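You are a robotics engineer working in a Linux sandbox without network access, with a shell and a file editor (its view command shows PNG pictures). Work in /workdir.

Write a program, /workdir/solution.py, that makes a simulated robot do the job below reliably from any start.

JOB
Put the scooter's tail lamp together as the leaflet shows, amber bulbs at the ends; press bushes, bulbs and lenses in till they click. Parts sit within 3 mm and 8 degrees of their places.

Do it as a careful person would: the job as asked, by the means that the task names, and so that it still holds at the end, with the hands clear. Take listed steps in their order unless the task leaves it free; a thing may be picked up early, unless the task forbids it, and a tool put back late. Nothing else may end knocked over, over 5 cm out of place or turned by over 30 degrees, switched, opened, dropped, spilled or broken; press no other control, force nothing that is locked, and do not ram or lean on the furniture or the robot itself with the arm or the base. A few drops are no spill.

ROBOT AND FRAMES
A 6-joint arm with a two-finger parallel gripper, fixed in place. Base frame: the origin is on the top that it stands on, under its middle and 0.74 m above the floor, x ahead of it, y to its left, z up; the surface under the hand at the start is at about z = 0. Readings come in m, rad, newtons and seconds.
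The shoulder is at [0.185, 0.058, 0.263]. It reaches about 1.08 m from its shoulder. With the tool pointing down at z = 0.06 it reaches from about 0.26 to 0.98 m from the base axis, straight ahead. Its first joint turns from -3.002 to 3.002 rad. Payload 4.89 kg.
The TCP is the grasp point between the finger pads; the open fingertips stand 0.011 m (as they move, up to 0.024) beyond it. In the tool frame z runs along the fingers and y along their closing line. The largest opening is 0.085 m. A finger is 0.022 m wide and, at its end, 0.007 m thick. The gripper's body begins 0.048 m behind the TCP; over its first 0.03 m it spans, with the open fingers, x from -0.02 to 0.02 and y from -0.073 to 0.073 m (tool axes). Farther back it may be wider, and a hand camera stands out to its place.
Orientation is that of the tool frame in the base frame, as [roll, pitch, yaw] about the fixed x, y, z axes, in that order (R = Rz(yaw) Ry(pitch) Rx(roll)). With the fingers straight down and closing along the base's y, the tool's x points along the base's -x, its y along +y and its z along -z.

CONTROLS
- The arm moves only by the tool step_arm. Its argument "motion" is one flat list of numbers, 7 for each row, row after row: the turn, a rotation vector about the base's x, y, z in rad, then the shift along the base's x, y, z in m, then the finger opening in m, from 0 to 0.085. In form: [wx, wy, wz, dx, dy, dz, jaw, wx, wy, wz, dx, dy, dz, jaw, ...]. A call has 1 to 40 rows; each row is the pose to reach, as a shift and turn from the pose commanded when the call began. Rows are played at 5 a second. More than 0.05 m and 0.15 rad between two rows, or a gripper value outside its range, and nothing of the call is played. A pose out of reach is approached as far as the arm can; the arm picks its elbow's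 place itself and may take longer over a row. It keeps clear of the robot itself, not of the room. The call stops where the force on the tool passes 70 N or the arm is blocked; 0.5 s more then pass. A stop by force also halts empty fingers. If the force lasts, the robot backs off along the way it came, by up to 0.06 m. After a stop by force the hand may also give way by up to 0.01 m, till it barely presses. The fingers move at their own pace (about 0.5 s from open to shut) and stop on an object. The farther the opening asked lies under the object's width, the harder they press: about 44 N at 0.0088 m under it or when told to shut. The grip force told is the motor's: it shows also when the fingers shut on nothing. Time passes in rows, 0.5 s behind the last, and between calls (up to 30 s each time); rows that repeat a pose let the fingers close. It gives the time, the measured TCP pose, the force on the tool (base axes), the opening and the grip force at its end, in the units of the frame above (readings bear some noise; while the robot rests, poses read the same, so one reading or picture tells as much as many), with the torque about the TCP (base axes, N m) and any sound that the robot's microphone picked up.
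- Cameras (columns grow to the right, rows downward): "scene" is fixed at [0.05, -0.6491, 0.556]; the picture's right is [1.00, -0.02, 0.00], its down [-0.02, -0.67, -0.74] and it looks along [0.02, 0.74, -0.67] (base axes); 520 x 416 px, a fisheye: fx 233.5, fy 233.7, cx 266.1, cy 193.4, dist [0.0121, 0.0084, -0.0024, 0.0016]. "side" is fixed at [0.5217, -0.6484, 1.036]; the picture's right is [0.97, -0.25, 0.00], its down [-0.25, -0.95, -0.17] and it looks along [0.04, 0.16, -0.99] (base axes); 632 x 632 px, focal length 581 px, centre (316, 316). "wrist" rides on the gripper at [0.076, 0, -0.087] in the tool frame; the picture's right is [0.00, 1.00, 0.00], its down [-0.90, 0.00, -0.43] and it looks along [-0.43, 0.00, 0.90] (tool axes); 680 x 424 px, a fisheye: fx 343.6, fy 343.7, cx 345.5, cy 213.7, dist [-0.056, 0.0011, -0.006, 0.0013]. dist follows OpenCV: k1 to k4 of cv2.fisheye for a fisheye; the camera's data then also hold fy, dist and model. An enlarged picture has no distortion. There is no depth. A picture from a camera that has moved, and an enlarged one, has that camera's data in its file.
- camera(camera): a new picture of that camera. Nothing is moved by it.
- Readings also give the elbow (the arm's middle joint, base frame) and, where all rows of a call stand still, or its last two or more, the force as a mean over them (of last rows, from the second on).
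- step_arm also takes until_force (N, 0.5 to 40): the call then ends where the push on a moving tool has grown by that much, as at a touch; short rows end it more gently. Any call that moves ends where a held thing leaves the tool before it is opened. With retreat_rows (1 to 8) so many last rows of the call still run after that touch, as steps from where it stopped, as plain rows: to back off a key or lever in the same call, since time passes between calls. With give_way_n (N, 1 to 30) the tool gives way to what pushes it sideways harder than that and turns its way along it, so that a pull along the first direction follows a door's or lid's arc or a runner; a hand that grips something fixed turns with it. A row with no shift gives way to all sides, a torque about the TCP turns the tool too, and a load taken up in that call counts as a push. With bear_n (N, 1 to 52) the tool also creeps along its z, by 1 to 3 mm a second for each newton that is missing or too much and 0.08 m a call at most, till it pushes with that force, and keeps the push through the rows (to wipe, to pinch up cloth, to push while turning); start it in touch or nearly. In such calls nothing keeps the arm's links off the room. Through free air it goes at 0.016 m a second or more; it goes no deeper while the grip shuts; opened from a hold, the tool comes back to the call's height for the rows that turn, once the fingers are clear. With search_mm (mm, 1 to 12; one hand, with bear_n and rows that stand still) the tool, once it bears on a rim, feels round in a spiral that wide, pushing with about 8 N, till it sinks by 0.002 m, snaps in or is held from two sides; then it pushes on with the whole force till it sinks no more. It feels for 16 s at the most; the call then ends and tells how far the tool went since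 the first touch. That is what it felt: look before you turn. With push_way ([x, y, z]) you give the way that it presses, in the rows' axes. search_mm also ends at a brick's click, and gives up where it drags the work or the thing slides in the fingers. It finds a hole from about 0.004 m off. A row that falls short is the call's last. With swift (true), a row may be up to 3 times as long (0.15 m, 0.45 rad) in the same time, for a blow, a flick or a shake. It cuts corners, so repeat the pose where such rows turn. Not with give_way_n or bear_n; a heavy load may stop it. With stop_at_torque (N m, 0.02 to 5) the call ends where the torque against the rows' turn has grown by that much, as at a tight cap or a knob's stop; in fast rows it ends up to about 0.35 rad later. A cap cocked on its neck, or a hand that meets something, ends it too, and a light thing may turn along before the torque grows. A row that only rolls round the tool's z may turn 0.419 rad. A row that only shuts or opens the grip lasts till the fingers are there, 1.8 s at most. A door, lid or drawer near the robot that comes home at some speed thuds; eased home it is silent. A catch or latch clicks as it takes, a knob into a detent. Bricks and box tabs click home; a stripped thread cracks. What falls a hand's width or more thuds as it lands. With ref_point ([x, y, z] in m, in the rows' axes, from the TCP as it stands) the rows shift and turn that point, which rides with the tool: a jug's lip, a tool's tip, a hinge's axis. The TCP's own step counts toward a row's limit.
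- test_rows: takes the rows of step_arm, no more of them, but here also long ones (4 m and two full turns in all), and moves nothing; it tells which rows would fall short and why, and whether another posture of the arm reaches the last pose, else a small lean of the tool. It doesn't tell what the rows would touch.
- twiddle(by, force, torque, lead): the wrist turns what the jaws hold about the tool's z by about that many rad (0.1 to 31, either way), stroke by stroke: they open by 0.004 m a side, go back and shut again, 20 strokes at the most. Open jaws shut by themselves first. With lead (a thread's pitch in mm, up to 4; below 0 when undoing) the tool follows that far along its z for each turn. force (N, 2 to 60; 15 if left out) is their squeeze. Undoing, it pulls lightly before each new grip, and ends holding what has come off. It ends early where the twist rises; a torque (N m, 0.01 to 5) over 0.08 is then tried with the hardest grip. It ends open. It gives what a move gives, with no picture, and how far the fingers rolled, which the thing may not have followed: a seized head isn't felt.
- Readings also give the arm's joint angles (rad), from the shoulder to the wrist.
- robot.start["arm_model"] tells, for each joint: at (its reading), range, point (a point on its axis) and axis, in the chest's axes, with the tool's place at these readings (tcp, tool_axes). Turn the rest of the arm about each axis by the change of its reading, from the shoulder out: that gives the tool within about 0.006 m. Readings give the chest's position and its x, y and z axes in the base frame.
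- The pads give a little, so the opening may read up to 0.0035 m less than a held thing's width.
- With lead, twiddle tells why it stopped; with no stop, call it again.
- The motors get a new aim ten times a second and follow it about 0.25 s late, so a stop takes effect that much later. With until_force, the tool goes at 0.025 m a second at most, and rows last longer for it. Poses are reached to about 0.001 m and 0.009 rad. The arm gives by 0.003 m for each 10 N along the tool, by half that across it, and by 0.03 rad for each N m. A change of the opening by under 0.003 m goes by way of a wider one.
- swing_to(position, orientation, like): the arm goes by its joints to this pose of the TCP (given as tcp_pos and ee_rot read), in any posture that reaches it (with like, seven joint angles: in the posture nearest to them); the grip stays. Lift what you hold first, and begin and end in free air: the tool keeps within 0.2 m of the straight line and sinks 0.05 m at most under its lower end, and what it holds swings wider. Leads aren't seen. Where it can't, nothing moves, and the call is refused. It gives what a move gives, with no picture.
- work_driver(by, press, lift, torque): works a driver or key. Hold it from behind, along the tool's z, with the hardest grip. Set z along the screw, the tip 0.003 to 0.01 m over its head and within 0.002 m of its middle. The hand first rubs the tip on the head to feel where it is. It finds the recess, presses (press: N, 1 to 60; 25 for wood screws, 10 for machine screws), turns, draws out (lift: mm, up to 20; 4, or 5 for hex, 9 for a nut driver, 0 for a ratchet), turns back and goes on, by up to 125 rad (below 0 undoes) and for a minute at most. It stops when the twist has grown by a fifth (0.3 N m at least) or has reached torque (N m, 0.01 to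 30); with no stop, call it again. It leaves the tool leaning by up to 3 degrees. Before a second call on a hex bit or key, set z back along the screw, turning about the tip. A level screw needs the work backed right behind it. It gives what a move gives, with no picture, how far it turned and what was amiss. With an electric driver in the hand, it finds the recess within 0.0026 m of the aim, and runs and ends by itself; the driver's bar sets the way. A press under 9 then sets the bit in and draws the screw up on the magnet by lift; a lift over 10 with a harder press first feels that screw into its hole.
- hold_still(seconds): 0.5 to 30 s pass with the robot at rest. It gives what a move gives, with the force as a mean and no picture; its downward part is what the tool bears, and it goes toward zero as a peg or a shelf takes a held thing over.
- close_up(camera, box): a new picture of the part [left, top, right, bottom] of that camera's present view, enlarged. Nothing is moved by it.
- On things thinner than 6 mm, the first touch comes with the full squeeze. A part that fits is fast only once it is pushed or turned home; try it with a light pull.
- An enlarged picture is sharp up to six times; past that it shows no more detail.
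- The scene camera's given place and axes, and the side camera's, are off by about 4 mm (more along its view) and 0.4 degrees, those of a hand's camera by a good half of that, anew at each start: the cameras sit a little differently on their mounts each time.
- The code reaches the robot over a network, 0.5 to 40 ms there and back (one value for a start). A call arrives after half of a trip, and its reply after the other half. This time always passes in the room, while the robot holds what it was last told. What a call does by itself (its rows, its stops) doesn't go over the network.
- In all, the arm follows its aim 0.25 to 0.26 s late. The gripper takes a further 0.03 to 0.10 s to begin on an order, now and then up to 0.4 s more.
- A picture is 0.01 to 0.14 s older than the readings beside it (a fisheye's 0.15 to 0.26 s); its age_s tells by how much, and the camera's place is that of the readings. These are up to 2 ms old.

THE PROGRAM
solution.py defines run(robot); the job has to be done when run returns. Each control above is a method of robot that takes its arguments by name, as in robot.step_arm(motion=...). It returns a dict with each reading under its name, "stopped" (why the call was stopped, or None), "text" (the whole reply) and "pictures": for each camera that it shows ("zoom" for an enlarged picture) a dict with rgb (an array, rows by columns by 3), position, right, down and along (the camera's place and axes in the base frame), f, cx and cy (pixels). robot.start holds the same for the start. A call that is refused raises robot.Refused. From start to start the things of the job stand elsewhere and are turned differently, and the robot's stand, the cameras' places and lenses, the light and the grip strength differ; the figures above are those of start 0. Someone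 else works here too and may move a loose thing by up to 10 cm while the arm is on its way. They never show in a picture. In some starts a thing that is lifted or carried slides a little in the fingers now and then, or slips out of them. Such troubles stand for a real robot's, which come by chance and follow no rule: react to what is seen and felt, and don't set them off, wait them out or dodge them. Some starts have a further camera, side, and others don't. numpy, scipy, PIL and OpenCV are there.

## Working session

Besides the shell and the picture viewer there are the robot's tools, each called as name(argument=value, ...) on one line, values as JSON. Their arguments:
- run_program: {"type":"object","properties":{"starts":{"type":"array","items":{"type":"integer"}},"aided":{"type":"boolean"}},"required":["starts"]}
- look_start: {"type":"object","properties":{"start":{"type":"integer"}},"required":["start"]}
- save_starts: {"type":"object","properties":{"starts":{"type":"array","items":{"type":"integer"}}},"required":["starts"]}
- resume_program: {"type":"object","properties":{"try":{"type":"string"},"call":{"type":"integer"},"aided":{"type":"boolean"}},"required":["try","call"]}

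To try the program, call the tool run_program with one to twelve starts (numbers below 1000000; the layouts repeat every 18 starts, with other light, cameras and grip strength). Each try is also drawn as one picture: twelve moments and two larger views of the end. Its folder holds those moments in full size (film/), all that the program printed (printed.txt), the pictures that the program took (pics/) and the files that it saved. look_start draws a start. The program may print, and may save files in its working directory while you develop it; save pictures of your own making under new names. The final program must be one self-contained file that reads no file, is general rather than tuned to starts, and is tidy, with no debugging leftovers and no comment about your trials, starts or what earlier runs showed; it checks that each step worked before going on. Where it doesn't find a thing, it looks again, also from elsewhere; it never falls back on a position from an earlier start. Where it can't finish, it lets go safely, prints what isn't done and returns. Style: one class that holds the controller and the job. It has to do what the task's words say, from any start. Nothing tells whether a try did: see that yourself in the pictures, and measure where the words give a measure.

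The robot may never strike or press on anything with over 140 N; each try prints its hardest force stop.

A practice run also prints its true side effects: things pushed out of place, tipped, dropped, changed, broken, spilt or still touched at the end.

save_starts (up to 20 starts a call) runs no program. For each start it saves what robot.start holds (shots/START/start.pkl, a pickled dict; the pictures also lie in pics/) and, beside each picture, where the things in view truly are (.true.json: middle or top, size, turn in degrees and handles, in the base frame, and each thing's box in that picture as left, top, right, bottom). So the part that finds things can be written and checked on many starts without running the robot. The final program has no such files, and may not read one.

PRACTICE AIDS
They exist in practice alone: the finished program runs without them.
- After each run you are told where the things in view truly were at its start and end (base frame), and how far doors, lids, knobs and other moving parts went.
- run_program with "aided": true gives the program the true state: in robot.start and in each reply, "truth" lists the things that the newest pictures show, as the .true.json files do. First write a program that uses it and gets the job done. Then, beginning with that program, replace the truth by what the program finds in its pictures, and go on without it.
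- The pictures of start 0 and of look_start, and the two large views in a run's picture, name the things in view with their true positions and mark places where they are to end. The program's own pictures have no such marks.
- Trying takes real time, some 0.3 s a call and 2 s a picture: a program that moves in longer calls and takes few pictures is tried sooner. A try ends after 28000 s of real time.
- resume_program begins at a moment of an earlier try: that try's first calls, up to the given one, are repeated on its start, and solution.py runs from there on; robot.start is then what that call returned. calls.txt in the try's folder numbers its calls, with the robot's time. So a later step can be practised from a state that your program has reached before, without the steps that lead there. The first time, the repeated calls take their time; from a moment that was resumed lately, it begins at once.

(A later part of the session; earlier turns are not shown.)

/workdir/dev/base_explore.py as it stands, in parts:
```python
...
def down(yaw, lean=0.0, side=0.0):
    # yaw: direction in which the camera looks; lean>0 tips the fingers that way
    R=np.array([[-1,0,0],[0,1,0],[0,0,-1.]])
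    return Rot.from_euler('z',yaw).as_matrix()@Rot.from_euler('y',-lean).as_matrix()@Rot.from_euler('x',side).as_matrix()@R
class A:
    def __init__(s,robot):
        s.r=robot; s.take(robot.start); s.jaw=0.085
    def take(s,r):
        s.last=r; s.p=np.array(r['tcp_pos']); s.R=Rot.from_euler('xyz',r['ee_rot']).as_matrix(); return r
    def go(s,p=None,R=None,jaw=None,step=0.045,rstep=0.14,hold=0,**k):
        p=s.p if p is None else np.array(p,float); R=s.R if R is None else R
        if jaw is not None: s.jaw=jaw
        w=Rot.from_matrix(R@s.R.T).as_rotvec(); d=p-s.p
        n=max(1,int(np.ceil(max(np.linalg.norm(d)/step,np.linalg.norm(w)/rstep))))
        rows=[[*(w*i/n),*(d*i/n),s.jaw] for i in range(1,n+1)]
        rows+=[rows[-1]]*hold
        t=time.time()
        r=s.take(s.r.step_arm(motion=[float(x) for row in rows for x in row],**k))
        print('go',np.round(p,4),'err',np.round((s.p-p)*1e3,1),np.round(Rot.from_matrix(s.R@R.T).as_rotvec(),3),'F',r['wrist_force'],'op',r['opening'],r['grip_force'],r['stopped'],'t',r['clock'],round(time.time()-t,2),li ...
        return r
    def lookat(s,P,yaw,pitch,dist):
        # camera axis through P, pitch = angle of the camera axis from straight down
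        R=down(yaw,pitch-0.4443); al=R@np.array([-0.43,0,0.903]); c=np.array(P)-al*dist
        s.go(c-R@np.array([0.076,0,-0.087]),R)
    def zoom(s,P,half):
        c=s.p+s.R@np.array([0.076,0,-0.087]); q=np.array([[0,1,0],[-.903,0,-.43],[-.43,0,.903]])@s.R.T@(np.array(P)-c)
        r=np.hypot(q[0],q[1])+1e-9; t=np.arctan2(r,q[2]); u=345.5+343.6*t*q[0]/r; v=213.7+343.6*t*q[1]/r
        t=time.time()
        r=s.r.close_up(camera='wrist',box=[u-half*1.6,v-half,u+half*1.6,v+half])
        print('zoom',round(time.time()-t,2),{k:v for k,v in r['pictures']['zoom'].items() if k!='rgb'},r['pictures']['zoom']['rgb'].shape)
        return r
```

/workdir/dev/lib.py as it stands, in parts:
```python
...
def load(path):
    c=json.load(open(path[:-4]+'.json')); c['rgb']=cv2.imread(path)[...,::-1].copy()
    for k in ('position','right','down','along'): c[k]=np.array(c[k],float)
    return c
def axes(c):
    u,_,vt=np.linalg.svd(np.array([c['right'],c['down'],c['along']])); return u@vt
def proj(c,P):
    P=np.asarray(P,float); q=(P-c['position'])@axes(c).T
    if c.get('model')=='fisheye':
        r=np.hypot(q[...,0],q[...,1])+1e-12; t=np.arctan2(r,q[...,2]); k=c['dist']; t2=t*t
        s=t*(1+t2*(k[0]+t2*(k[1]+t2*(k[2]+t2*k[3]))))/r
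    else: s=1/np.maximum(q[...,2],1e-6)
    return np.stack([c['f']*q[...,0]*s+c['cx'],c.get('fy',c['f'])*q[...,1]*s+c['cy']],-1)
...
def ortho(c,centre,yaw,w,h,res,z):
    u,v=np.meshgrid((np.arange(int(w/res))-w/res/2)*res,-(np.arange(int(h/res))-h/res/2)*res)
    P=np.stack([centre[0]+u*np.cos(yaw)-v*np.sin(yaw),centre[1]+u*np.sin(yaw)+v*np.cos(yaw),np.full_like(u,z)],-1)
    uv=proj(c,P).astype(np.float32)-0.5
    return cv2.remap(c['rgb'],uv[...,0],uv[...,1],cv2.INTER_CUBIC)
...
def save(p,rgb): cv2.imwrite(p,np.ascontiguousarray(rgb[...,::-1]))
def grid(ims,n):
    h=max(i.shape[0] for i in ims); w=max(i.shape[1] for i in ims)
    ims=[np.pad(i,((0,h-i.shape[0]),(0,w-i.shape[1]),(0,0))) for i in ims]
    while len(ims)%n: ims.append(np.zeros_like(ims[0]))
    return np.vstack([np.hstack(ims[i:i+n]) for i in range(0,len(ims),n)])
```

```bash
cd /workdir; ls runs/005_start3/pics | grep png | tr '\n' ' '; grep -v '^zoom' runs/005_start3/printed.txt | head -30; grep '^zoom' runs/005_start3/printed.txt | cut -c1-10 | tr '\n' ' '; head -5 runs/005_start3/calls.txt; python3 -c "
import sys; sys.path.insert(0,'dev')
from lib import *
import glob
F=sorted(glob.glob('runs/005_start3/pics/*zoom.png'))
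I=[load(f)['rgb'] for f in F]
save('tmp/a.png',grid([i[100:580] for i in I[:4]],2))
save('tmp/b.png',grid([i[140:540,140:540] for i in I[4:]],4))
"
```

```text
000_scene.png 000_side.png 000_wrist.png 002_zoom.png 004_zoom.png 007_zoom.png 010_zoom.png 014_zoom.png 016_zoom.png 020_zoom.png 022_zoom.png 026_zoom.png 028_zoom.png 032_zoom.png 035_zoom.png 038_zoom.png 041_zoom.png 044_zoom.png 047_zoom.png go [ 0.6797 -0.2784  0.2688] err [ 0.6 -1.7  1.5] [ 0.    -0.001  0.001] F [-0.6, -0.3, 0.6] op 0.0852 0.0 None t 2.7 2.94 []
clock: 2.7
tcp_pos: [0.6803, -0.2801, 0.2703]
ee_rot: [-3.141, -0.443, -2.541]
wrist_force: [-0.6, -0.3, 0.6]
wrist_torque: [-0.01, 0.0, 0.0]
opening: 0.0852
grip_force: 0.0
joint angles: [-0.485, 0.628, 0.0, 1.192, 1.602, 1.96, -1.044]
elbow: [0.2846, -0.1093, 0.6082]
joints allow a turn about the tool's z of: [4.014, -1.92]
chest position: [0.0002, -0.0001, 0.263]
chest axes: [[1.0, -0.0001, 0.0], [0.0001, 1.0, 0.0], [0.0, 0.0, 1.0]]
dict_keys(['stopped', 'text', 'clock', 'tcp_pos', 'ee_rot', 'wrist_force', 'wrist_torque', 'opening', 'grip_force', 'joint angles', 'elbow', "joints allow a turn about the tool's z of", 'chest position', 'chest axes', 'truth', 'pictures'])
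go [ 0.6761 -0.2739  0.1588] err [-2.   1.6 -2.3] [ 0.003  0.001 -0.005] F [0.1, 0.3, 0.4] op 0.0852 0.2 None t 3.8 1.38 []
go [ 0.5908 -0.3592  0.1307] err [2.2 1.5 0.7] [-0.008 -0.003  0.001] F [-0.2, 0.0, -0.3] op 0.0852 0.0 None t 5.8 1.66 []
go [ 0.593  -0.3577  0.2314] err [-1.8 -1.4  1.5] [-0.002  0.002 -0.002] F [0.7, 0.5, -0.3] op 0.0852 0.1 None t 6.9 1.77 []
go [ 0.5742 -0.2162  0.1494] err [ 0.3  0.9 -2. ] [-0.    -0.01   0.003] F [0.3, -0.3, -0.4] op 0.0852 0.0 None t 9.9 4.99 []
go [ 0.5745 -0.2153  0.2474] err [2.6 2.3 1.5] [0.    0.005 0.   ] F [-0.2, 0.5, -0.2] op 0.0852 0.1 None t 11.0 1.26 []
go [ 0.6041 -0.4465  0.1178] err [-4.3 -3.5  0.2] [-0.001 -0.001 -0.002] F [0.7, 0.1, 0.6] op 0.0852 0.1 None t 12.9 2.71 []
go [ 0.5189 -0.3836  0.094 ] err [ 3.   2.5 -1.8] [-0.002 -0.     0.004] F [0.3, 0.7, 0.2] op 0.0852 0.1 None t 15.2 1.77 []
go [ 0.5219 -0.3811  0.1922] err [-1.3 -1.   1.1] [ 0.     0.    -0.002] F [0.3, 0.2, -0.1] op 0.0852 0.0 None t 16.3 2.59 []
go [ 0.5267 -0.2734  0.1258] err [ 1.3 -0.7 -1.2] [ 0.001  0.005 -0.006] F [0.8, 0.6, 0.5] op 0.0852 0.1 None t 18.4 3.29 []
go [ 0.4327 -0.2246  0.102 ] err [-0.3 -0.9  0.8] [-0.003  0.     0.   ] F [0.1, -0.2, 0.5] op 0.0852 0.1 None t 20.7 3.26 []
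go [ 0.4324 -0.2255  0.2028] err [ 1.6 -0.4 -0.4] [ 0.002 -0.001  0.001] F [0.5, -0.4, 0.8] op 0.0852 0.1 None t 21.9 0.86 []
go [ 0.534  -0.1494  0.1208] err [-1.7  2.4  1.4] [-0.005  0.002  0.005] F [-0.2, 0.1, -0.1] op 0.0852 0.0 None t 24.0 2.56 []
go [ 0.4321 -0.1209  0.097 ] err [ 3.5 -2.1  0.5] [0.014 0.046 0.003] F [-0.3, -0.6, -0.5] op 0.0852 0.0 None t 26.1 2.06 []
go [ 0.4356 -0.123   0.1975] err [ 2.2 -2.7 -1.8] [ 0.001 -0.002 -0.   ] F [0.1, 1.0, 0.3] op 0.0852 0.0 None t 27.3 0.88 []
go [ 0.7534 -0.4716  0.1228] err [-15.4  18.    4.2] [-0.022 -0.041  0.009] F [0.7, -0.1, -0.1] op 0.0852 0.1 None t 30.5 4.35 []
go [ 0.6637 -0.4154  0.099 ] err [-2.2  1.7  2.4] [-0.002 -0.001  0.002] F [0.8, 0.4, -0.2] op 0.0852 0.0 None t 32.6 2.36 []
zoom 3.23  zoom 2.43  zoom 3.84  zoom 2.66  zoom 2.39  zoom 2.76  zoom 2.59  zoom 2.45  zoom 2.33  zoom 2.63  zoom 2.4 { zoom 3.24  zoom 1.49  zoom 2.38  zoom 1.53  zoom 2.33  1 2.7 s step_arm
2 2.7 s close_up
3 3.8 s step_arm
4 3.9 s close_up
5 5.8 s step_arm
```

View /workdir/tmp/a.png

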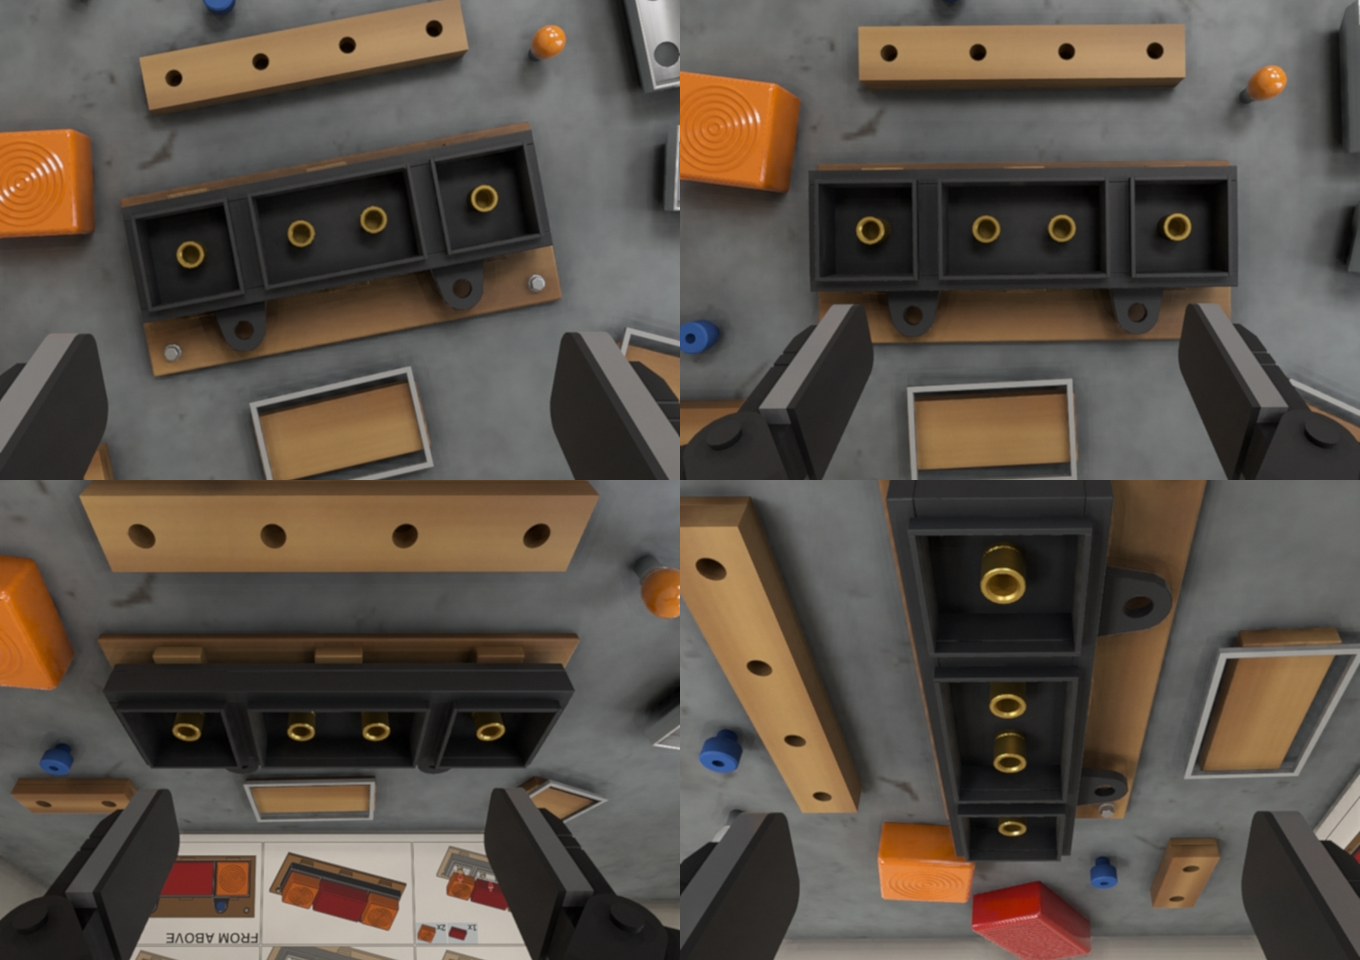

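View /workdir/tmp/b.png

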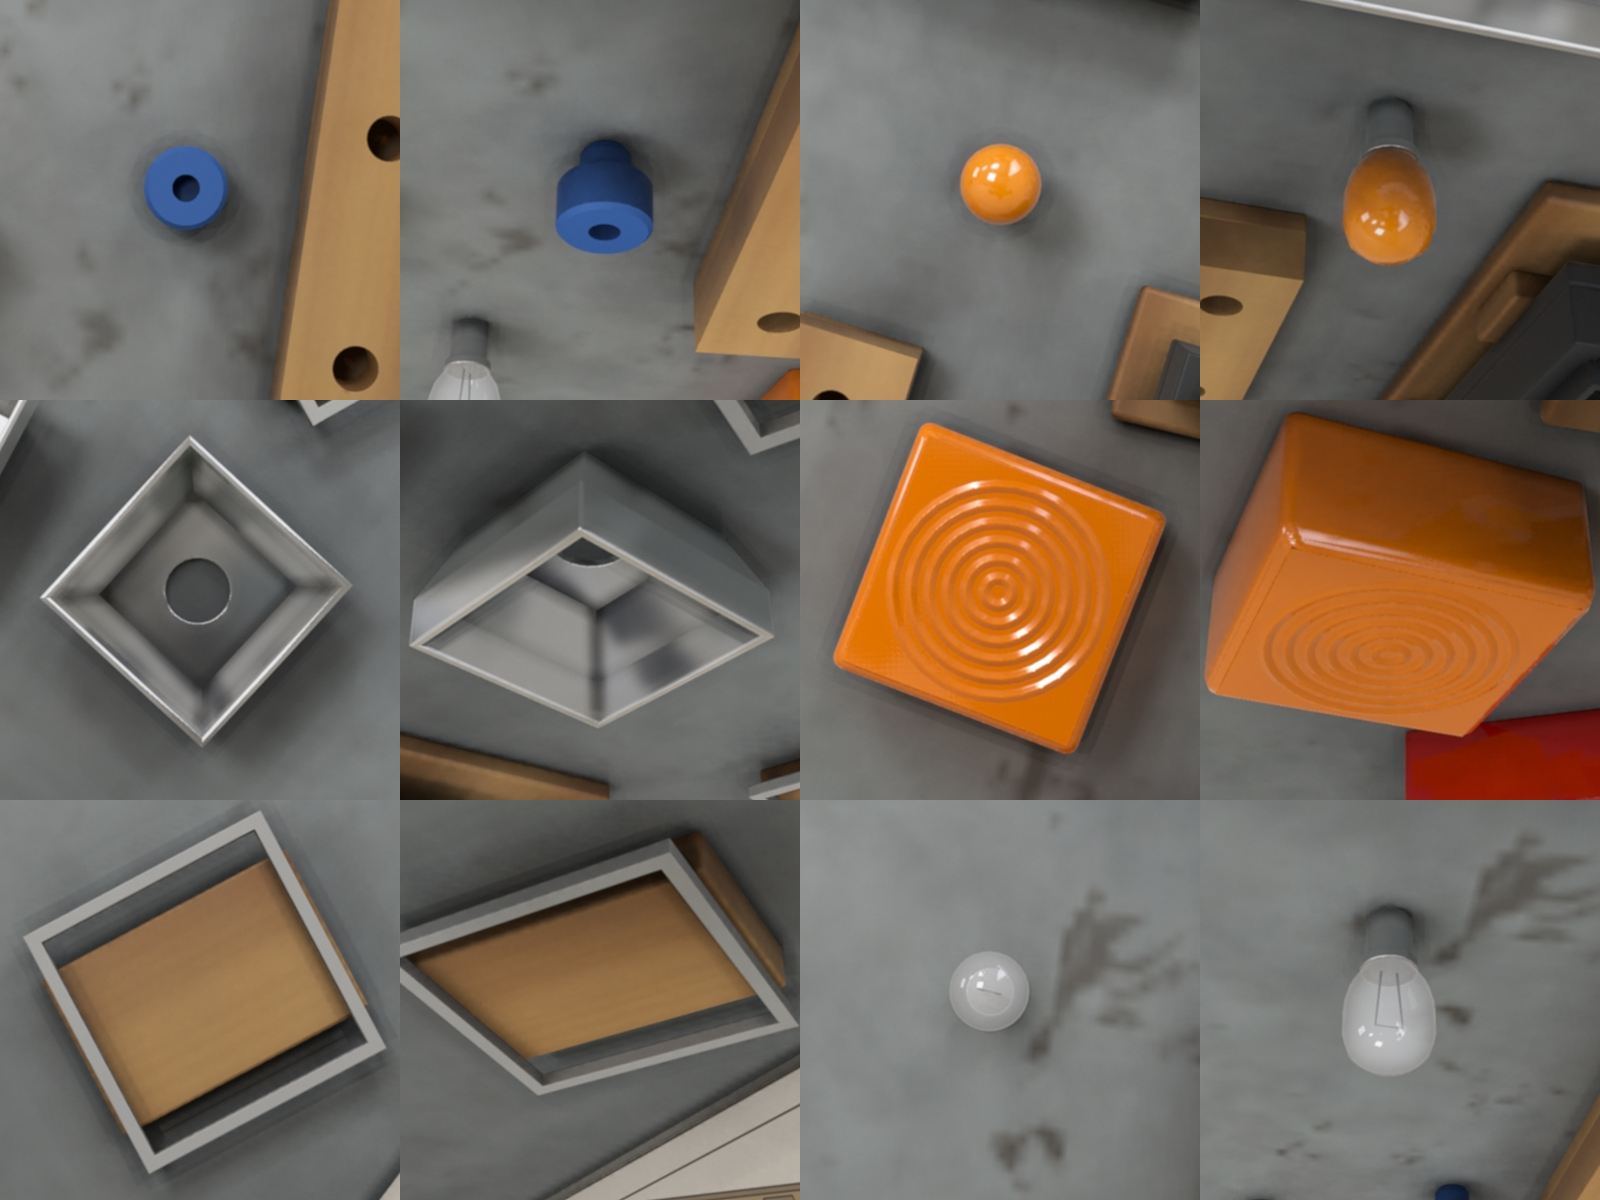

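```bash
cd /workdir; python3 - <<'E'
s=open('dev/base_explore.py').read()
s=s.replace("s.take(robot.start); s.jaw=0.085","s.take(robot.start); s.jaw=0.085; s.cp=s.p.copy(); s.cR=s.R.copy()")
s=s.replace("p=s.p if p is None else np.array(p,float); R=s.R if R is None else R","p=s.cp if p is None else np.array(p,float); R=s.cR if R is None else R")
s=s.replace("w=Rot.from_matrix(R@s.R.T).as_rotvec(); d=p-s.p","w=Rot.from_matrix(R@s.cR.T).as_rotvec(); d=p-s.cp; s.cp=p.copy(); s.cR=R.copy()")
s=s.replace("s.go(c-R@np.array([0.076,0,-0.087]),R)","s.go(c-R@np.array([0.076,0,-0.087]),R,hold=2)")
s=s.replace("box=[u-half*1.6,v-half,u+half*1.6,v+half]","box=[u-half,v-half,u+half,v+half]")
s=s.replace("print('zoom',round(time.time()-t,2),{k:v for k,v in r['pictures']['zoom'].items() if k!='rgb'},r['pictures']['zoom']['rgb'].shape)","print('zoom',round(time.time()-t,2),r['pictures']['zoom']['f'],r.get('tcp_pos'),r.get('ee_rot'))")
open('dev/base_explore.py','w').write(s)
E
cp dev/base_explore.py solution.py; cat >> solution.py <<'E'
def run(robot):
    a=A(robot)
    H=np.array([0.654,-0.296,0.03]); ya=np.radians(-45)
    a.go([0.6,-0.25,0.2],down(-0.4)); 
    for i in range(2): a.go()
    for d in ([.001,0,0],[.001,0,0],[.001,0,0],[-.001,0,0],[-.001,0,0],[0,.0005,0],[0,.0005,0],[0,0,-.001],[0,0,-.001],[0,0,-.05],[0,0,0],[0.1,0,0],[0,0,0],[-0.1,0,0],[0,0,0]):
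        a.go(a.cp+d)
    for yaw,pitch in ((45,0.2),(45,0.85),(-45,0.3),(-45,0.85),(-135,0.44),(-135,0.8),(130,0.44),(0,0.7)):
        a.lookat(H,np.radians(yaw),pitch,0.22); a.zoom(H,175); a.go(a.cp+[0,0,0.05])
    e=np.array([np.cos(ya),np.sin(ya),0]); n=np.array([-e[1],e[0],0])
    for yaw,pitch in ((45,0.44),(45,1.0),(-45,0.44),(-45,1.0),(-135,0.9)):
        P=H-0.075*e+0.015*n
        a.lookat(P,np.radians(yaw),pitch,0.2); a.zoom(P,85); a.go(a.cp+[0,0,0.05])
    a.go([0.45,-0.35,0.15],down(-0.6))
    for j in (0.085,0.058,0.047,0.017,0.0):
        a.go(jaw=j,hold=3); robot.camera(camera='wrist')
        r=robot.close_up(camera='wrist',box=[205,144,485,424])
    robot.camera(camera='side');robot.camera(camera='scene')
    print(robot.test_rows(motion=[0,0,0,0.5,0,0,0.05]))
    a.go([0.45,-0.35,0.15],down(-0.6),jaw=0.085)
    robot.close_up(camera='scene',box=[300,150,500,350])
E
```

```text
(no output)
```

run_program(starts=[3])

```text
start 3: the program crashed; ended at 42 s after 41 calls; force stops 0; side effects: none; picture: runs/006_start3/film.png
truly, at the start (base frame, m): square reflector middle [0.504, -0.141, 0.012], turned -148.0 degrees; square grey seal middle [0.439, -0.084, 0.011], turned -77.0 degrees; long reflector middle [0.441, -0.209, 0.012], turned 46.0 degrees; long grey seal middle [0.747, -0.229, 0.011], turned -43.0 degrees; square reflector middle [0.336, -0.212, 0.012], turned 25.0 degrees; square grey seal middle [0.621, -0.09, 0.011], turned -70.0 degrees; amber lens middle [0.727, -0.455, 0.014], turned -53.0 degrees; amber flasher bulb middle [0.499, -0.259, 0.017], turned 166.0 degrees; red lens middle [0.855, -0.485, 0.014], turned 162.0 degrees; clear stop bulb middle [0.618, -0.5, 0.017], turned -16.0 degrees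; clear stop bulb middle [0.463, -0.359, 0.017], turned 38.0 degrees; amber lens middle [0.534, -0.621, 0.014], turned 154.0 degrees; amber flasher bulb middle [0.552, -0.479, 0.017], turned -92.0 degrees; blue mounting bush middle [0.579, -0.428, 0.009], turned -67.0 degrees; blue mounting bush middle [0.824, -0.389, 0.009], turned 32.0 degrees; black pickup middle [0.437, 0.055, 0.014], turned -37.0 degrees
truly, at the end (base frame, m): square reflector middle [0.504, -0.141, 0.012], turned -148.0 degrees; square grey seal middle [0.439, -0.084, 0.011], turned -77.0 degrees; long reflector middle [0.441, -0.209, 0.012], turned 46.0 degrees; long grey seal middle [0.747, -0.229, 0.011], turned -43.0 degrees; square reflector middle [0.336, -0.212, 0.012], turned 25.0 degrees; square grey seal middle [0.621, -0.09, 0.011], turned -70.0 degrees; amber lens middle [0.727, -0.455, 0.014], turned -53.0 degrees; amber flasher bulb middle [0.499, -0.259, 0.017], turned 166.0 degrees; red lens middle [0.855, -0.485, 0.014], turned 162.0 degrees; clear stop bulb middle [0.618, -0.5, 0.017], turned -16.0 degrees; clear stop bulb middle [0.463, -0.359, 0.017], turned 38.0 degrees; amber lens middle [0.534, -0.621, 0.014], turned 154.0 degrees; amber flasher bulb middle [0.552, -0.479, 0.017], turned -92.0 degrees; blue mounting bush middle [0.579, -0.428, 0.009], turned -67.0 degrees; blue mounting bush middle [0.824, -0.389, 0.009], turned 32.0 degrees; bulb holder block middle [0.579, -0.369, 0.009], turned -45.0 degrees
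[0.4, 1.4, -0.1] op 0.0852 0.0 None t 22.9 0.62 []
zoom 1.49 521.1 None None
go [ 0.6108 -0.3392  0.1753] err [ 0.1  1.9 -0.2] [-0.     0.001  0.002] F [0.5, 0.9, -1.0] op 0.0852 0.1 None t 23.9 0.34 []
go [ 0.6523 -0.2943  0.1432] err [ 1.4 -1.1 -0.1] [-0.001  0.002 -0.001] F [0.0, 0.6, -0.1] op 0.0852 0.1 None t 27.2 0.83 []
zoom 1.22 520.6 None None
go [ 0.6523 -0.2943  0.1932] err [ 1.2  1.  -0.6] [-0.001 -0.001 -0.002] F [0.3, 0.1, 0.0] op 0.0852 0.0 None t 28.1 0.37 []
go [ 0.6108 -0.2528  0.1253] err [ 1.1 -1.  -0.3] [ 0.002 -0.003  0.   ] F [0.7, -0.3, 0.2] op 0.0852 0.0 None t 29.9 2.78 []
zoom 2.15 521.4 None None
go [ 0.6108 -0.2528  0.1753] err [ 2.3 -0.8  0.8] [ 0.003 -0.002  0.   ] F [-0.2, -0.5, -0.8] op 0.0852 0.2 None t 30.8 0.61 []
go [ 0.6668 -0.2832  0.1417] err [0.3 0.1 0.5] [-0.006  0.003  0.004] F [0.3, -0.4, -0.3] op 0.0852 0.1 None t 34.1 1.97 []
zoom 2.38 521.8 None None
go [ 0.6668 -0.2832  0.1917] err [ 0.1  0.5 -0.9] [ 0.002 -0.002 -0.005] F [-0.5, 1.0, -0.5] op 0.0852 0.0 None t 35.1 0.58 []
go [ 0.6938 -0.2562  0.1282] err [ 0.6 -0.5  0.6] [-0.003 -0.002  0.001] F [-0.8, 0.1, -0.1] op 0.0852 0.1 None t 36.6 0.84 []
zoom 1.73 521.4 None None
go [ 0.6938 -0.2562  0.1782] err [ 0.9 -1.3 -0.4] [-0.002 -0.003  0.001] F [-0.9, -0.9, -0.2] op 0.0852 0.1 None t 37.5 0.42 []
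go [ 0.6656 -0.3099  0.1417] err [5.6 8.3 7.4] [0.007 0.075 0.313] F [-0.4, 0.0, -0.3] op 0.0852 0.1 None t 40.3 1.08 []
zoom 2.17 507.2 None None
go [ 0.6656 -0.3099  0.1917] err [5.4 7.4 7.2] [0.005 0.076 0.316] F [-0.5, 0.2, -0.6] op 0.0852 0.0 None t 41.2 0.38 []
go [ 0.6078 -0.296   0.1333] err [62.1 -7.6 65.5] [-0.246  0.122  2.572] F [0.2, 0.3, -0.1] op 0.0852 0.0 None t 42.0 0.43 []
Traceback (most recent call last):
  File "solution.py", line 42, in run
    a.lookat(H,np.radians(yaw),pitch,0.22); a.zoom(H,175); a.go(a.cp+[0,0,0.05])
                                            ~~~~~~^^^^^^^
  File "solution.py", line 31, in zoom
    r=s.r.close_up(camera='wrist',box=[u-half,v-half,u+half,v+half])
Refused: -4.801537159508371 is not a number from 0 to 424
```

```bash
cd /workdir; head -22 runs/006_start3/printed.txt | cut -c1-140
```

```text
go [ 0.6  -0.25  0.2 ] err [-0.1  0.   1.5] [0.002 0.001 0.002] F [-0.6, -0.3, 0.6] op 0.0852 0.0 None t 3.1 1.09 []
go [ 0.6  -0.25  0.2 ] err [-0.3 -0.9  1.4] [0.002 0.001 0.002] F [0.7, -0.2, -0.2] op 0.0852 0.1 None t 4.6 0.43 []
go [ 0.6  -0.25  0.2 ] err [-0.3 -0.8  1.5] [0.002 0.001 0.002] F [-0.4, 0.7, 1.0] op 0.0852 0.2 None t 5.3 0.28 []
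go [ 0.601 -0.25   0.2  ] err [-0.4 -0.8  0.1] [0.002 0.001 0.002] F [0.7, 0.0, 1.1] op 0.0852 0.0 None t 6.0 1.04 []
go [ 0.602 -0.25   0.2  ] err [-0.3  0.1  0.1] [0.002 0.001 0.002] F [-0.6, 0.1, 0.1] op 0.0852 0.0 None t 6.7 0.32 []
go [ 0.603 -0.25   0.2  ] err [0.6 0.2 0.1] [0.002 0.001 0.002] F [-0.3, 0.5, 0.2] op 0.0852 0.1 None t 7.4 0.31 []
go [ 0.602 -0.25   0.2  ] err [0.5 0.  0.1] [0.002 0.001 0.002] F [-0.4, 1.0, -0.1] op 0.0852 0.1 None t 8.2 0.3 []
go [ 0.601 -0.25   0.2  ] err [0.8 1.3 0.2] [0.002 0.001 0.002] F [0.8, -0.7, 0.4] op 0.0852 0.2 None t 8.9 0.26 []
go [ 0.601  -0.2495  0.2   ] err [0.7 0.7 0. ] [0.002 0.001 0.002] F [0.2, -0.5, 0.0] op 0.0852 0.0 None t 9.6 0.32 []
go [ 0.601 -0.249  0.2  ] err [0.7 0.2 0.1] [0.002 0.001 0.002] F [0.2, 0.3, -0.9] op 0.0852 0.0 None t 10.3 0.29 []
go [ 0.601 -0.249  0.199] err [ 0.8 -0.8  0.7] [0.002 0.001 0.002] F [0.0, 0.2, 0.5] op 0.0852 0.0 None t 11.0 0.91 []
go [ 0.601 -0.249  0.198] err [ 0.7 -0.9  0.4] [0.002 0.001 0.002] F [0.5, 0.1, -0.2] op 0.0852 0.0 None t 11.7 0.34 []
go [ 0.601 -0.249  0.148] err [-1.8  0.3 -0.3] [0.003 0.002 0.002] F [-0.5, 0.2, 0.4] op 0.0852 0.0 None t 12.7 0.35 []
go [ 0.601 -0.249  0.148] err [-1.8  0.3 -0. ] [0.002 0.001 0.002] F [-0.1, 0.6, -0.3] op 0.0852 0.1 None t 13.4 0.33 []
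go [ 0.701 -0.249  0.148] err [ 1.  -1.9 -1.6] [0.002 0.004 0.002] F [-0.2, 0.1, 0.4] op 0.0852 0.0 None t 14.5 0.4 []
go [ 0.701 -0.249  0.148] err [ 0.7 -2.2 -1.8] [0.002 0.001 0.002] F [-0.5, 0.3, -0.2] op 0.0852 0.0 None t 15.2 0.29 []
go [ 0.601 -0.249  0.148] err [-0.3 -1.6  2. ] [ 0.001 -0.001  0.002] F [0.2, -0.2, 0.2] op 0.0852 0.2 None t 16.5 0.42 []
go [ 0.601 -0.249  0.148] err [-0.1 -1.5  1.9] [0.002 0.001 0.002] F [-0.5, -0.5, 0.2] op 0.0852 0.1 None t 17.2 0.9 []
go [ 0.6603 -0.2897  0.1428] err [-0.5  0.4 -0.8] [ 0.002  0.    -0.002] F [-0.4, 0.1, -0.4] op 0.0852 0.0 None t 19.9 0.81 []
zoom 1.44 521.8 None None
go [ 0.6603 -0.2897  0.1928] err [-0.1 -0.4 -0.5] [ 0.002  0.    -0.002] F [0.1, -0.5, -0.2] op 0.0852 0.1 None t 21.0 0.41 []
go [ 0.6108 -0.3392  0.1253] err [-1.2  0.6  0.2] [ 0.001 -0.001  0.002] F [0.4, 1.4, -0.1] op 0.0852 0.0 None t 22.9 0.62 []
```

```bash
cd /workdir; cat > dev/meas1.py <<'E'
import sys,glob; sys.path.insert(0,'dev')
from lib import *
from scipy.optimize import least_squares
from scipy import ndimage as ni
F=sorted(glob.glob('runs/006_start3/pics/*zoom.png'))[:7]
C=[load(f) for f in F]
F5=sorted(glob.glob('runs/005_start3/pics/*zoom.png'))[:4]
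print(F)
H=np.array([0.654,-0.296]); ya=np.radians(-45)
ims=[]
for c in C:
    ims.append(ortho(c,H,ya,0.27,0.13,0.0004,0.026))
save('tmp/a.png',grid(ims[:6],2))
E
python3 dev/meas1.py
```

```text
['runs/006_start3/pics/023_zoom.png', 'runs/006_start3/pics/027_zoom.png', 'runs/006_start3/pics/030_zoom.png', 'runs/006_start3/pics/034_zoom.png', 'runs/006_start3/pics/038_zoom.png', 'runs/006_start3/pics/041_zoom.png', 'runs/006_start3/pics/045_zoom.png']
```

View /workdir/tmp/a.png

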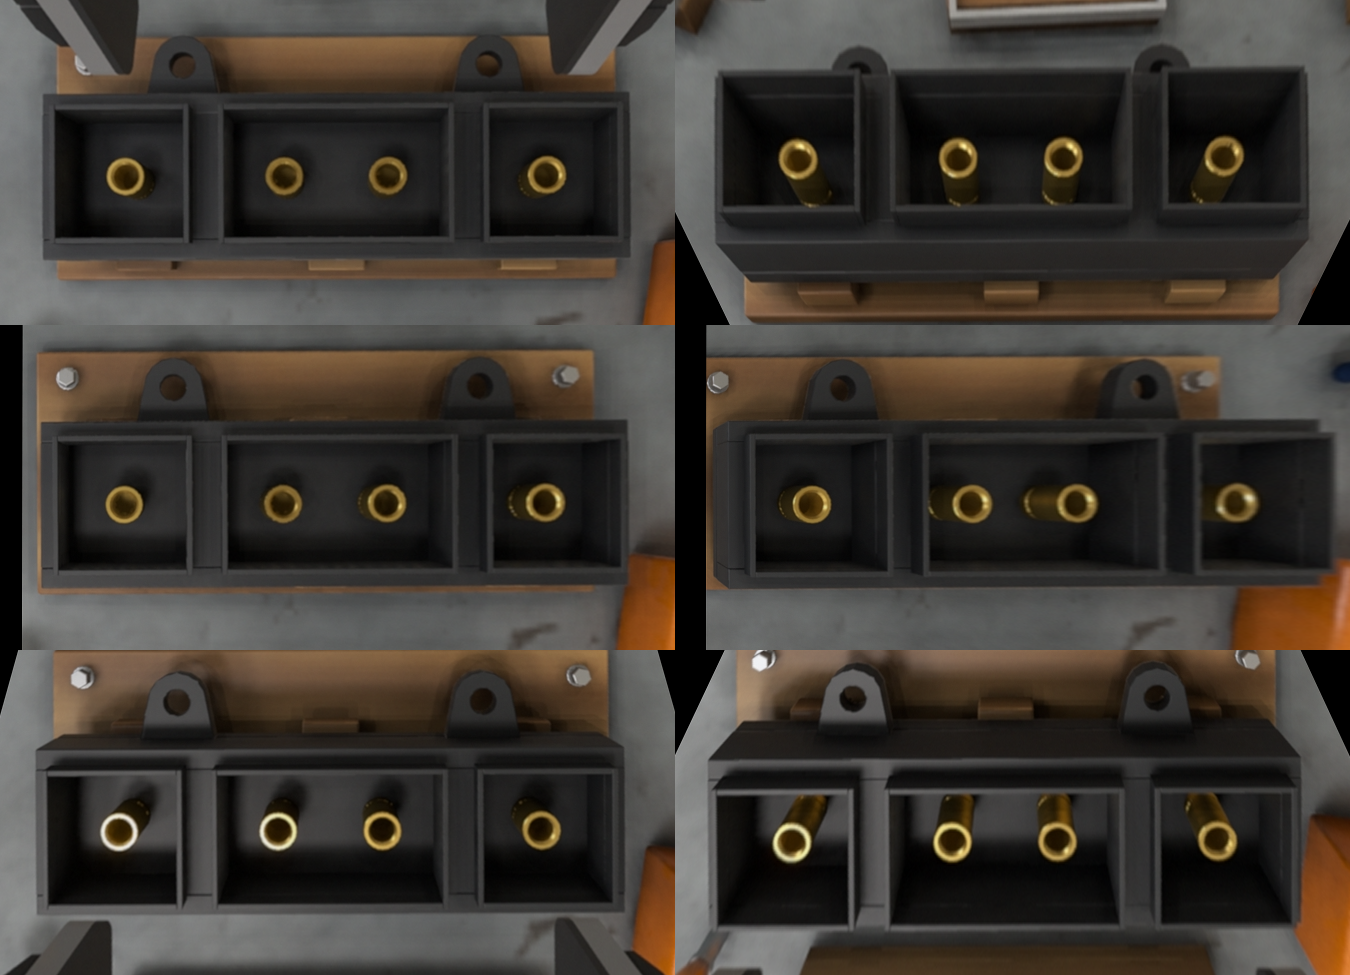

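```bash
cd /workdir; cat >> dev/lib.py <<'E'
def corrected(c,x):
    """x: camera-frame shift (3) and turn (3)"""
    A=axes(c); d=dict(c); d['position']=c['position']+x[:3]@A
    A2=Rot.from_rotvec(x[3:6]).as_matrix().T@A
    d['right'],d['down'],d['along']=A2; return d
def samp(img,uv):
    uv=(uv-0.5).astype(np.float32); sh=uv.shape[:-1]; uv=uv.reshape(-1,sh[-1],2)
    return cv2.remap(img,uv[...,0],uv[...,1],cv2.INTER_LINEAR,borderMode=cv2.BORDER_REPLICATE).reshape(*sh,*img.shape[2:])
def find_edges(c,img,P,T,N,pol,rng):
    """P points, T tangents, N outward; pol +1: brighter inside; 0 any. returns uv, n2, weight"""
    uv=proj(c,P); t=proj(c,P+1e-4*T)-uv; n=np.stack([t[:,1],-t[:,0]],-1); n/=np.linalg.norm(n,axis=1,keepdims=True)+1e-12
    n*=np.sign(((proj(c,P+1e-4*N)-uv)*n).sum(1))[:,None]
    s=np.arange(-rng-1,rng+1.01,0.25); pr=samp(img,uv[:,None]+s[None,:,None]*n[:,None])
    g=pr[:,:-8]-pr[:,8:]; s=s[4:-4]
    if g.ndim==3: g=np.linalg.norm(g,axis=-1)
    else: g=np.where(pol[:,None]==0,abs(g),g*pol[:,None])
    i=np.argmax(g*np.exp(-.5*(s/rng)**2),1); k=np.arange(len(i))
    for _ in range(4):
        i=np.clip(i,1,len(s)-2); i=i+np.sign(g[k,i+1]-g[k,i-1]).astype(int)*(np.maximum(g[k,i+1],g[k,i-1])>g[k,i])
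    ok=(i>0)&(i<len(s)-1); i=np.clip(i,1,len(s)-2)
    a,b,d=g[k,i-1],g[k,i],g[k,i+1]; o=s[i]+.25*np.clip(.5*(a-d)/(a-2*b+d-1e-9),-1,1)
    h,w=img.shape[:2]; ok&=(uv[:,0]>rng)&(uv[:,0]<w-rng)&(uv[:,1]>rng)&(uv[:,1]<h-rng)
    return uv+o[:,None]*n,n,b*ok
def circle(c,r,n=32):
    a=np.arange(n)*2*np.pi/n; N=np.stack([np.cos(a),np.sin(a),0*a],-1); return np.array(c)+r*N,np.stack([-N[:,1],N[:,0],0*a],-1),N
def rect(c,hx,hy,n=12):
    s=np.linspace(-.88,.88,n); P=[];T=[];N=[]
    for nx,ny in((1,0),(0,1),(-1,0),(0,-1)):
        P.append(np.stack([nx*hx+abs(ny)*s*hx,ny*hy+abs(nx)*s*hy,0*s],-1)); T.append(np.tile([-ny,nx,0.],(n,1))); N.append(np.tile([nx,ny,0.],(n,1)))
    return np.array(c)+np.vstack(P),np.vstack(T),np.vstack(N)
def Rz(a): return Rot.from_euler('z',a).as_matrix()
E
cat > dev/meas1.py <<'E'
import sys,glob; sys.path.insert(0,'dev')
from lib import *
from scipy.optimize import least_squares
np.set_printoptions(precision=2,suppress=True,linewidth=200)
F=sorted(glob.glob('runs/006_start3/pics/*zoom.png'))[:6]
C=[load(f) for f in F]
H=np.array([0.654,-0.296]); ya=np.radians(-45)
obs={0:[(125.5,176.5),(284,175.5),(387.5,174.5),(546.5,174),(182.5,64.5),(488.5,63),(49,103),(189.5,102),(189,243),(48,243)],
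1:[(797.5,157.5),(958,156.5),(1063,156),(1224.5,155.5),None,None,(717,70),(861,69),(860,211),(718,212)],
2:[(124.5,503.5),(282.5,503),(386,502),(545,501.5),(173,387),(479.5,385),(54,436),(192.5,435.5),(192,574),(53,574)],
3:[(812,504),(972,503),(1077,502.5),(1238,502),(842.5,387),(1143,386),(749,435),(893,434),(893,577),(749,577)],
4:[(119.5,830.5),(278,830),(382,830),(541,829.5),(175.5,701.5),(482,700)],
5:[(792,842.5),(952.5,841.5),(1057,841.5),(1217.5,841),(852.5,698),(1156.5,696.5)]}
O=[]
for v,L in obs.items():
    for j,o in enumerate(L):
        if o is None: continue
        u=(o[0]%675-337.5)*.0004; w=-(o[1]%325-162.5)*.0004
        P=np.r_[H,0.026]+Rz(ya)@[u,w,0]; O.append((v,j,proj(C[v],P)))
def res(x):
    CC=[corrected(c,x[:6]) for c in C]; X=x[6:].reshape(-1,3)
    return np.r_[np.concatenate([proj(CC[v],X[j])-uv for v,j,uv in O]),x[:3]/.003*.3,x[3:6]/.004*.3]
r=least_squares(res,np.r_[np.zeros(6),np.tile([*H,0.03],10)],x_scale=.001)
print(r.x[:6]*1e3,np.std(r.fun)); print((r.x[6:].reshape(-1,3)-[*H,0])@Rz(ya)*1e3)
x6=r.x[:6]; X=r.x[6:].reshape(-1,3); ctr=X[:4].mean(0)
names='x y yaw zs s1 s2 rin rout lx ly lz lr zc cx ho hi hl hlo hy hyo'.split()
Q=(X-[*ctr[:2],0])@Rz(ya)
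p0=np.r_[ctr[:2],np.arctan2(*(X[3]-X[0])[1::-1]),ctr[2],.0203,.082,.0049,.0073,.062,Q[4,1],Q[4,2],.0052,Q[6:,2].mean(),.082,.0262,.0242,.0422,.0442,.0242,.0262]
def model(p):
    d=dict(zip(names,p)); E=[]
    for s in(-d['s2'],-d['s1'],d['s1'],d['s2']):
        E.append((*circle([s,0,d['zs']],d['rin']),-1,0)); E.append((*circle([s,0,d['zs']],d['rout']),1,0))
    for s in(-1,1):
        E.append((*circle([s*d['lx'],d['ly'],d['lz']],d['lr']),0,1))
        E.append((*rect([s*d['cx'],0,d['zc']],d['ho'],d['ho']),1,1)); E.append((*rect([s*d['cx'],0,d['zc']],d['hi'],d['hi']),-1,1))
    E.append((*rect([0,0,d['zc']],d['hlo'],d['hyo']),1,1)); E.append((*rect([0,0,d['zc']],d['hl'],d['hy']),-1,1))
    R=Rz(d['yaw']); return np.vstack([e[0] for e in E])@R.T+[d['x'],d['y'],0],np.vstack([e[1] for e in E])@R.T,np.vstack([e[2] for e in E])@R.T,np.concatenate([[e[3]]*len(e[0]) for e in E]),np.concatenate([[e[4]]*len(e[0]) for e in E])
G=[np.log(cv2.GaussianBlur(c['rgb'].astype(np.float32).mean(-1),(0,0),.6)+10) for c in C]
x=np.r_[x6,p0,np.zeros(18)]
for rng in(3,2.5,2,1.5):
    P,T,N,pol,kind=model(x[6:26]); D=[find_edges(corrected(c,x[:6]),g,P+x[26+3*i:29+3*i],T,N,pol,rng) for i,(c,g) in enumerate(zip(C,G))]
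    def res(x):
        P=model(x[6:26])[0]
        return np.r_[np.concatenate([((proj(corrected(c,x[:6]),P+x[26+3*i:29+3*i])-uv)*n).sum(1)*np.clip(w/.2,0,1) for i,(c,(uv,n,w)) in enumerate(zip(C,D))]),x[:3]/.003*.3,x[3:6]/.004*.3,x[26:]/.0002]
    r=least_squares(res,x,x_scale=.001,loss='soft_l1',f_scale=.4); x=r.x
    print(np.std(r.fun),x[:6]*1e3)
print({k:round(float(v)*1e3,2) for k,v in zip(names,x[6:])}); print(x[26:].reshape(-1,3)*1e3)
np.save('dev/cal3.npy',x)
P=model(x[6:26])[0]; ims=[]
for i in(0,3,5):
    c=corrected(C[i],x[:6]); im=cv2.resize(c['rgb'],None,fx=2,fy=2,interpolation=cv2.INTER_CUBIC)
    for u in proj(c,P)*2: im[int(np.clip(u[1],0,1359)),int(np.clip(u[0],0,1359))]=(0,255,0)
    ims.append(im)
save('tmp/a.png',np.vstack([ims[0][450:900,50:1310],ims[2][480:850,50:1310]]))
E
python3 dev/meas1.py
```

```text
[ 2.01  1.91  1.69  1.49 -3.92  0.3 ] 0.44379770349716396
[[ -82.32   -4.94   34.29]
 [ -21.72   -4.73   34.29]
 [  17.9    -4.55   34.42]
 [  78.7    -4.45   34.42]
 [ -63.84   41.89   23.44]
 [  59.69   42.25   23.05]
 [-108.22   20.69   39.75]
 [ -56.22   20.87   40.07]
 [ -56.51  -30.97   40.35]
 [-108.44  -30.91   39.95]]
0.656084035845 [ 1.3   0.68  6.55 -3.72 -1.03  2.31]
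0.5475397878448027 [ 1.39  0.82  1.51 -3.59 -1.17  3.5 ]
0.509621598904335 [ 1.4   0.83  1.43 -3.57 -1.21  3.55]
0.4581050288640651 [ 1.36  0.76  1.79 -3.84 -1.02  2.95]
{'x': 649.2, 'y': -298.07, 'yaw': -784.23, 'zs': 33.98, 's1': 19.89, 's2': 80.6, 'rin': 4.55, 'rout': 7.34, 'lx': 61.7, 'ly': 46.69, 'lz': 23.43, 'lr': 5.23, 'zc': 40.35, 'cx': 80.64, 'ho': 25.97, 'hi': 23.74, 'hl': 41.68, 'hlo': 43.88, 'hy': 23.78, 'hyo': 25.97}
[[ 0.07 -0.06 -0.14]
 [ 0.02  0.1  -0.05]
 [-0.01 -0.02  0.09]
 [-0.17  0.22  0.05]
 [ 0.09 -0.02  0.06]
 [-0.06 -0.06 -0.04]]
```

```bash
cd /workdir; cp dev/base_explore.py solution.py; cat >> solution.py <<'E'
def pz(robot,P,half):
    c=robot.start['pictures']['side']; q=np.array([c['right'],c['down'],c['along']])@(np.array(P)-c['position'])
    u=c['cx']+c['f']*q[0]/q[2]; v=c['cy']+c['f']*q[1]/q[2]
    robot.close_up(camera='side',box=[max(0,u-half),max(0,v-half),min(632,u+half),min(632,v+half)])
def run(robot):
    a=A(robot)
    rng=np.random.default_rng(0)
    for k in range(5):
        T=np.array([0.62,-0.28,0.12])+rng.uniform(-.04,.04,3)*[2,2,.5]
        a.go(T,down(0.7),hold=1)
        for i in range(5):
            print('   E',np.round((a.p-T)*1e3,1),a.last['joint angles'],a.last['ee_rot'])
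            a.go(a.cp+(T-a.p),hold=1)
    P=np.array([0.62,-0.36,0.25])
    R=down(-0.5,1.25)
    a.go(P,R,hold=2); print('POSE',a.p,a.last['ee_rot']); pz(robot,P-0.11*R[:,2],190)
    a.go(jaw=0.025,hold=4); pz(robot,P-0.03*R[:,2],100)
    R2=R@Rot.from_euler('z',np.pi/2).as_matrix()
    a.go(P,R2,hold=2); print('POSE',a.p,a.last['ee_rot']); pz(robot,P-0.11*R[:,2],190); pz(robot,P-0.03*R[:,2],100)
    a.go([0.45,-0.35,0.15],down(-0.6))
    for j in (0.085,0.058,0.047,0.017):
        a.go(jaw=j,hold=3)
        r=robot.close_up(camera='wrist',box=[205,144,485,424])
    a.go(jaw=0.085); robot.camera(camera='wrist')
    print(robot.test_rows(motion=[0,0,0,0.5,0,0,0.05]))
    for P,y in (([0.55,-0.25,0.25],0.78),([0.68,-0.38,0.2],0.3),([0.62,-0.52,0.2],-0.4),([0.70,-0.42,0.2],-0.78),([0.55,-0.25,0.35],-0.4)):
        a.go(P,down(y,0.25),hold=2); robot.camera(camera='wrist')
E
```

```text
(no output)
```

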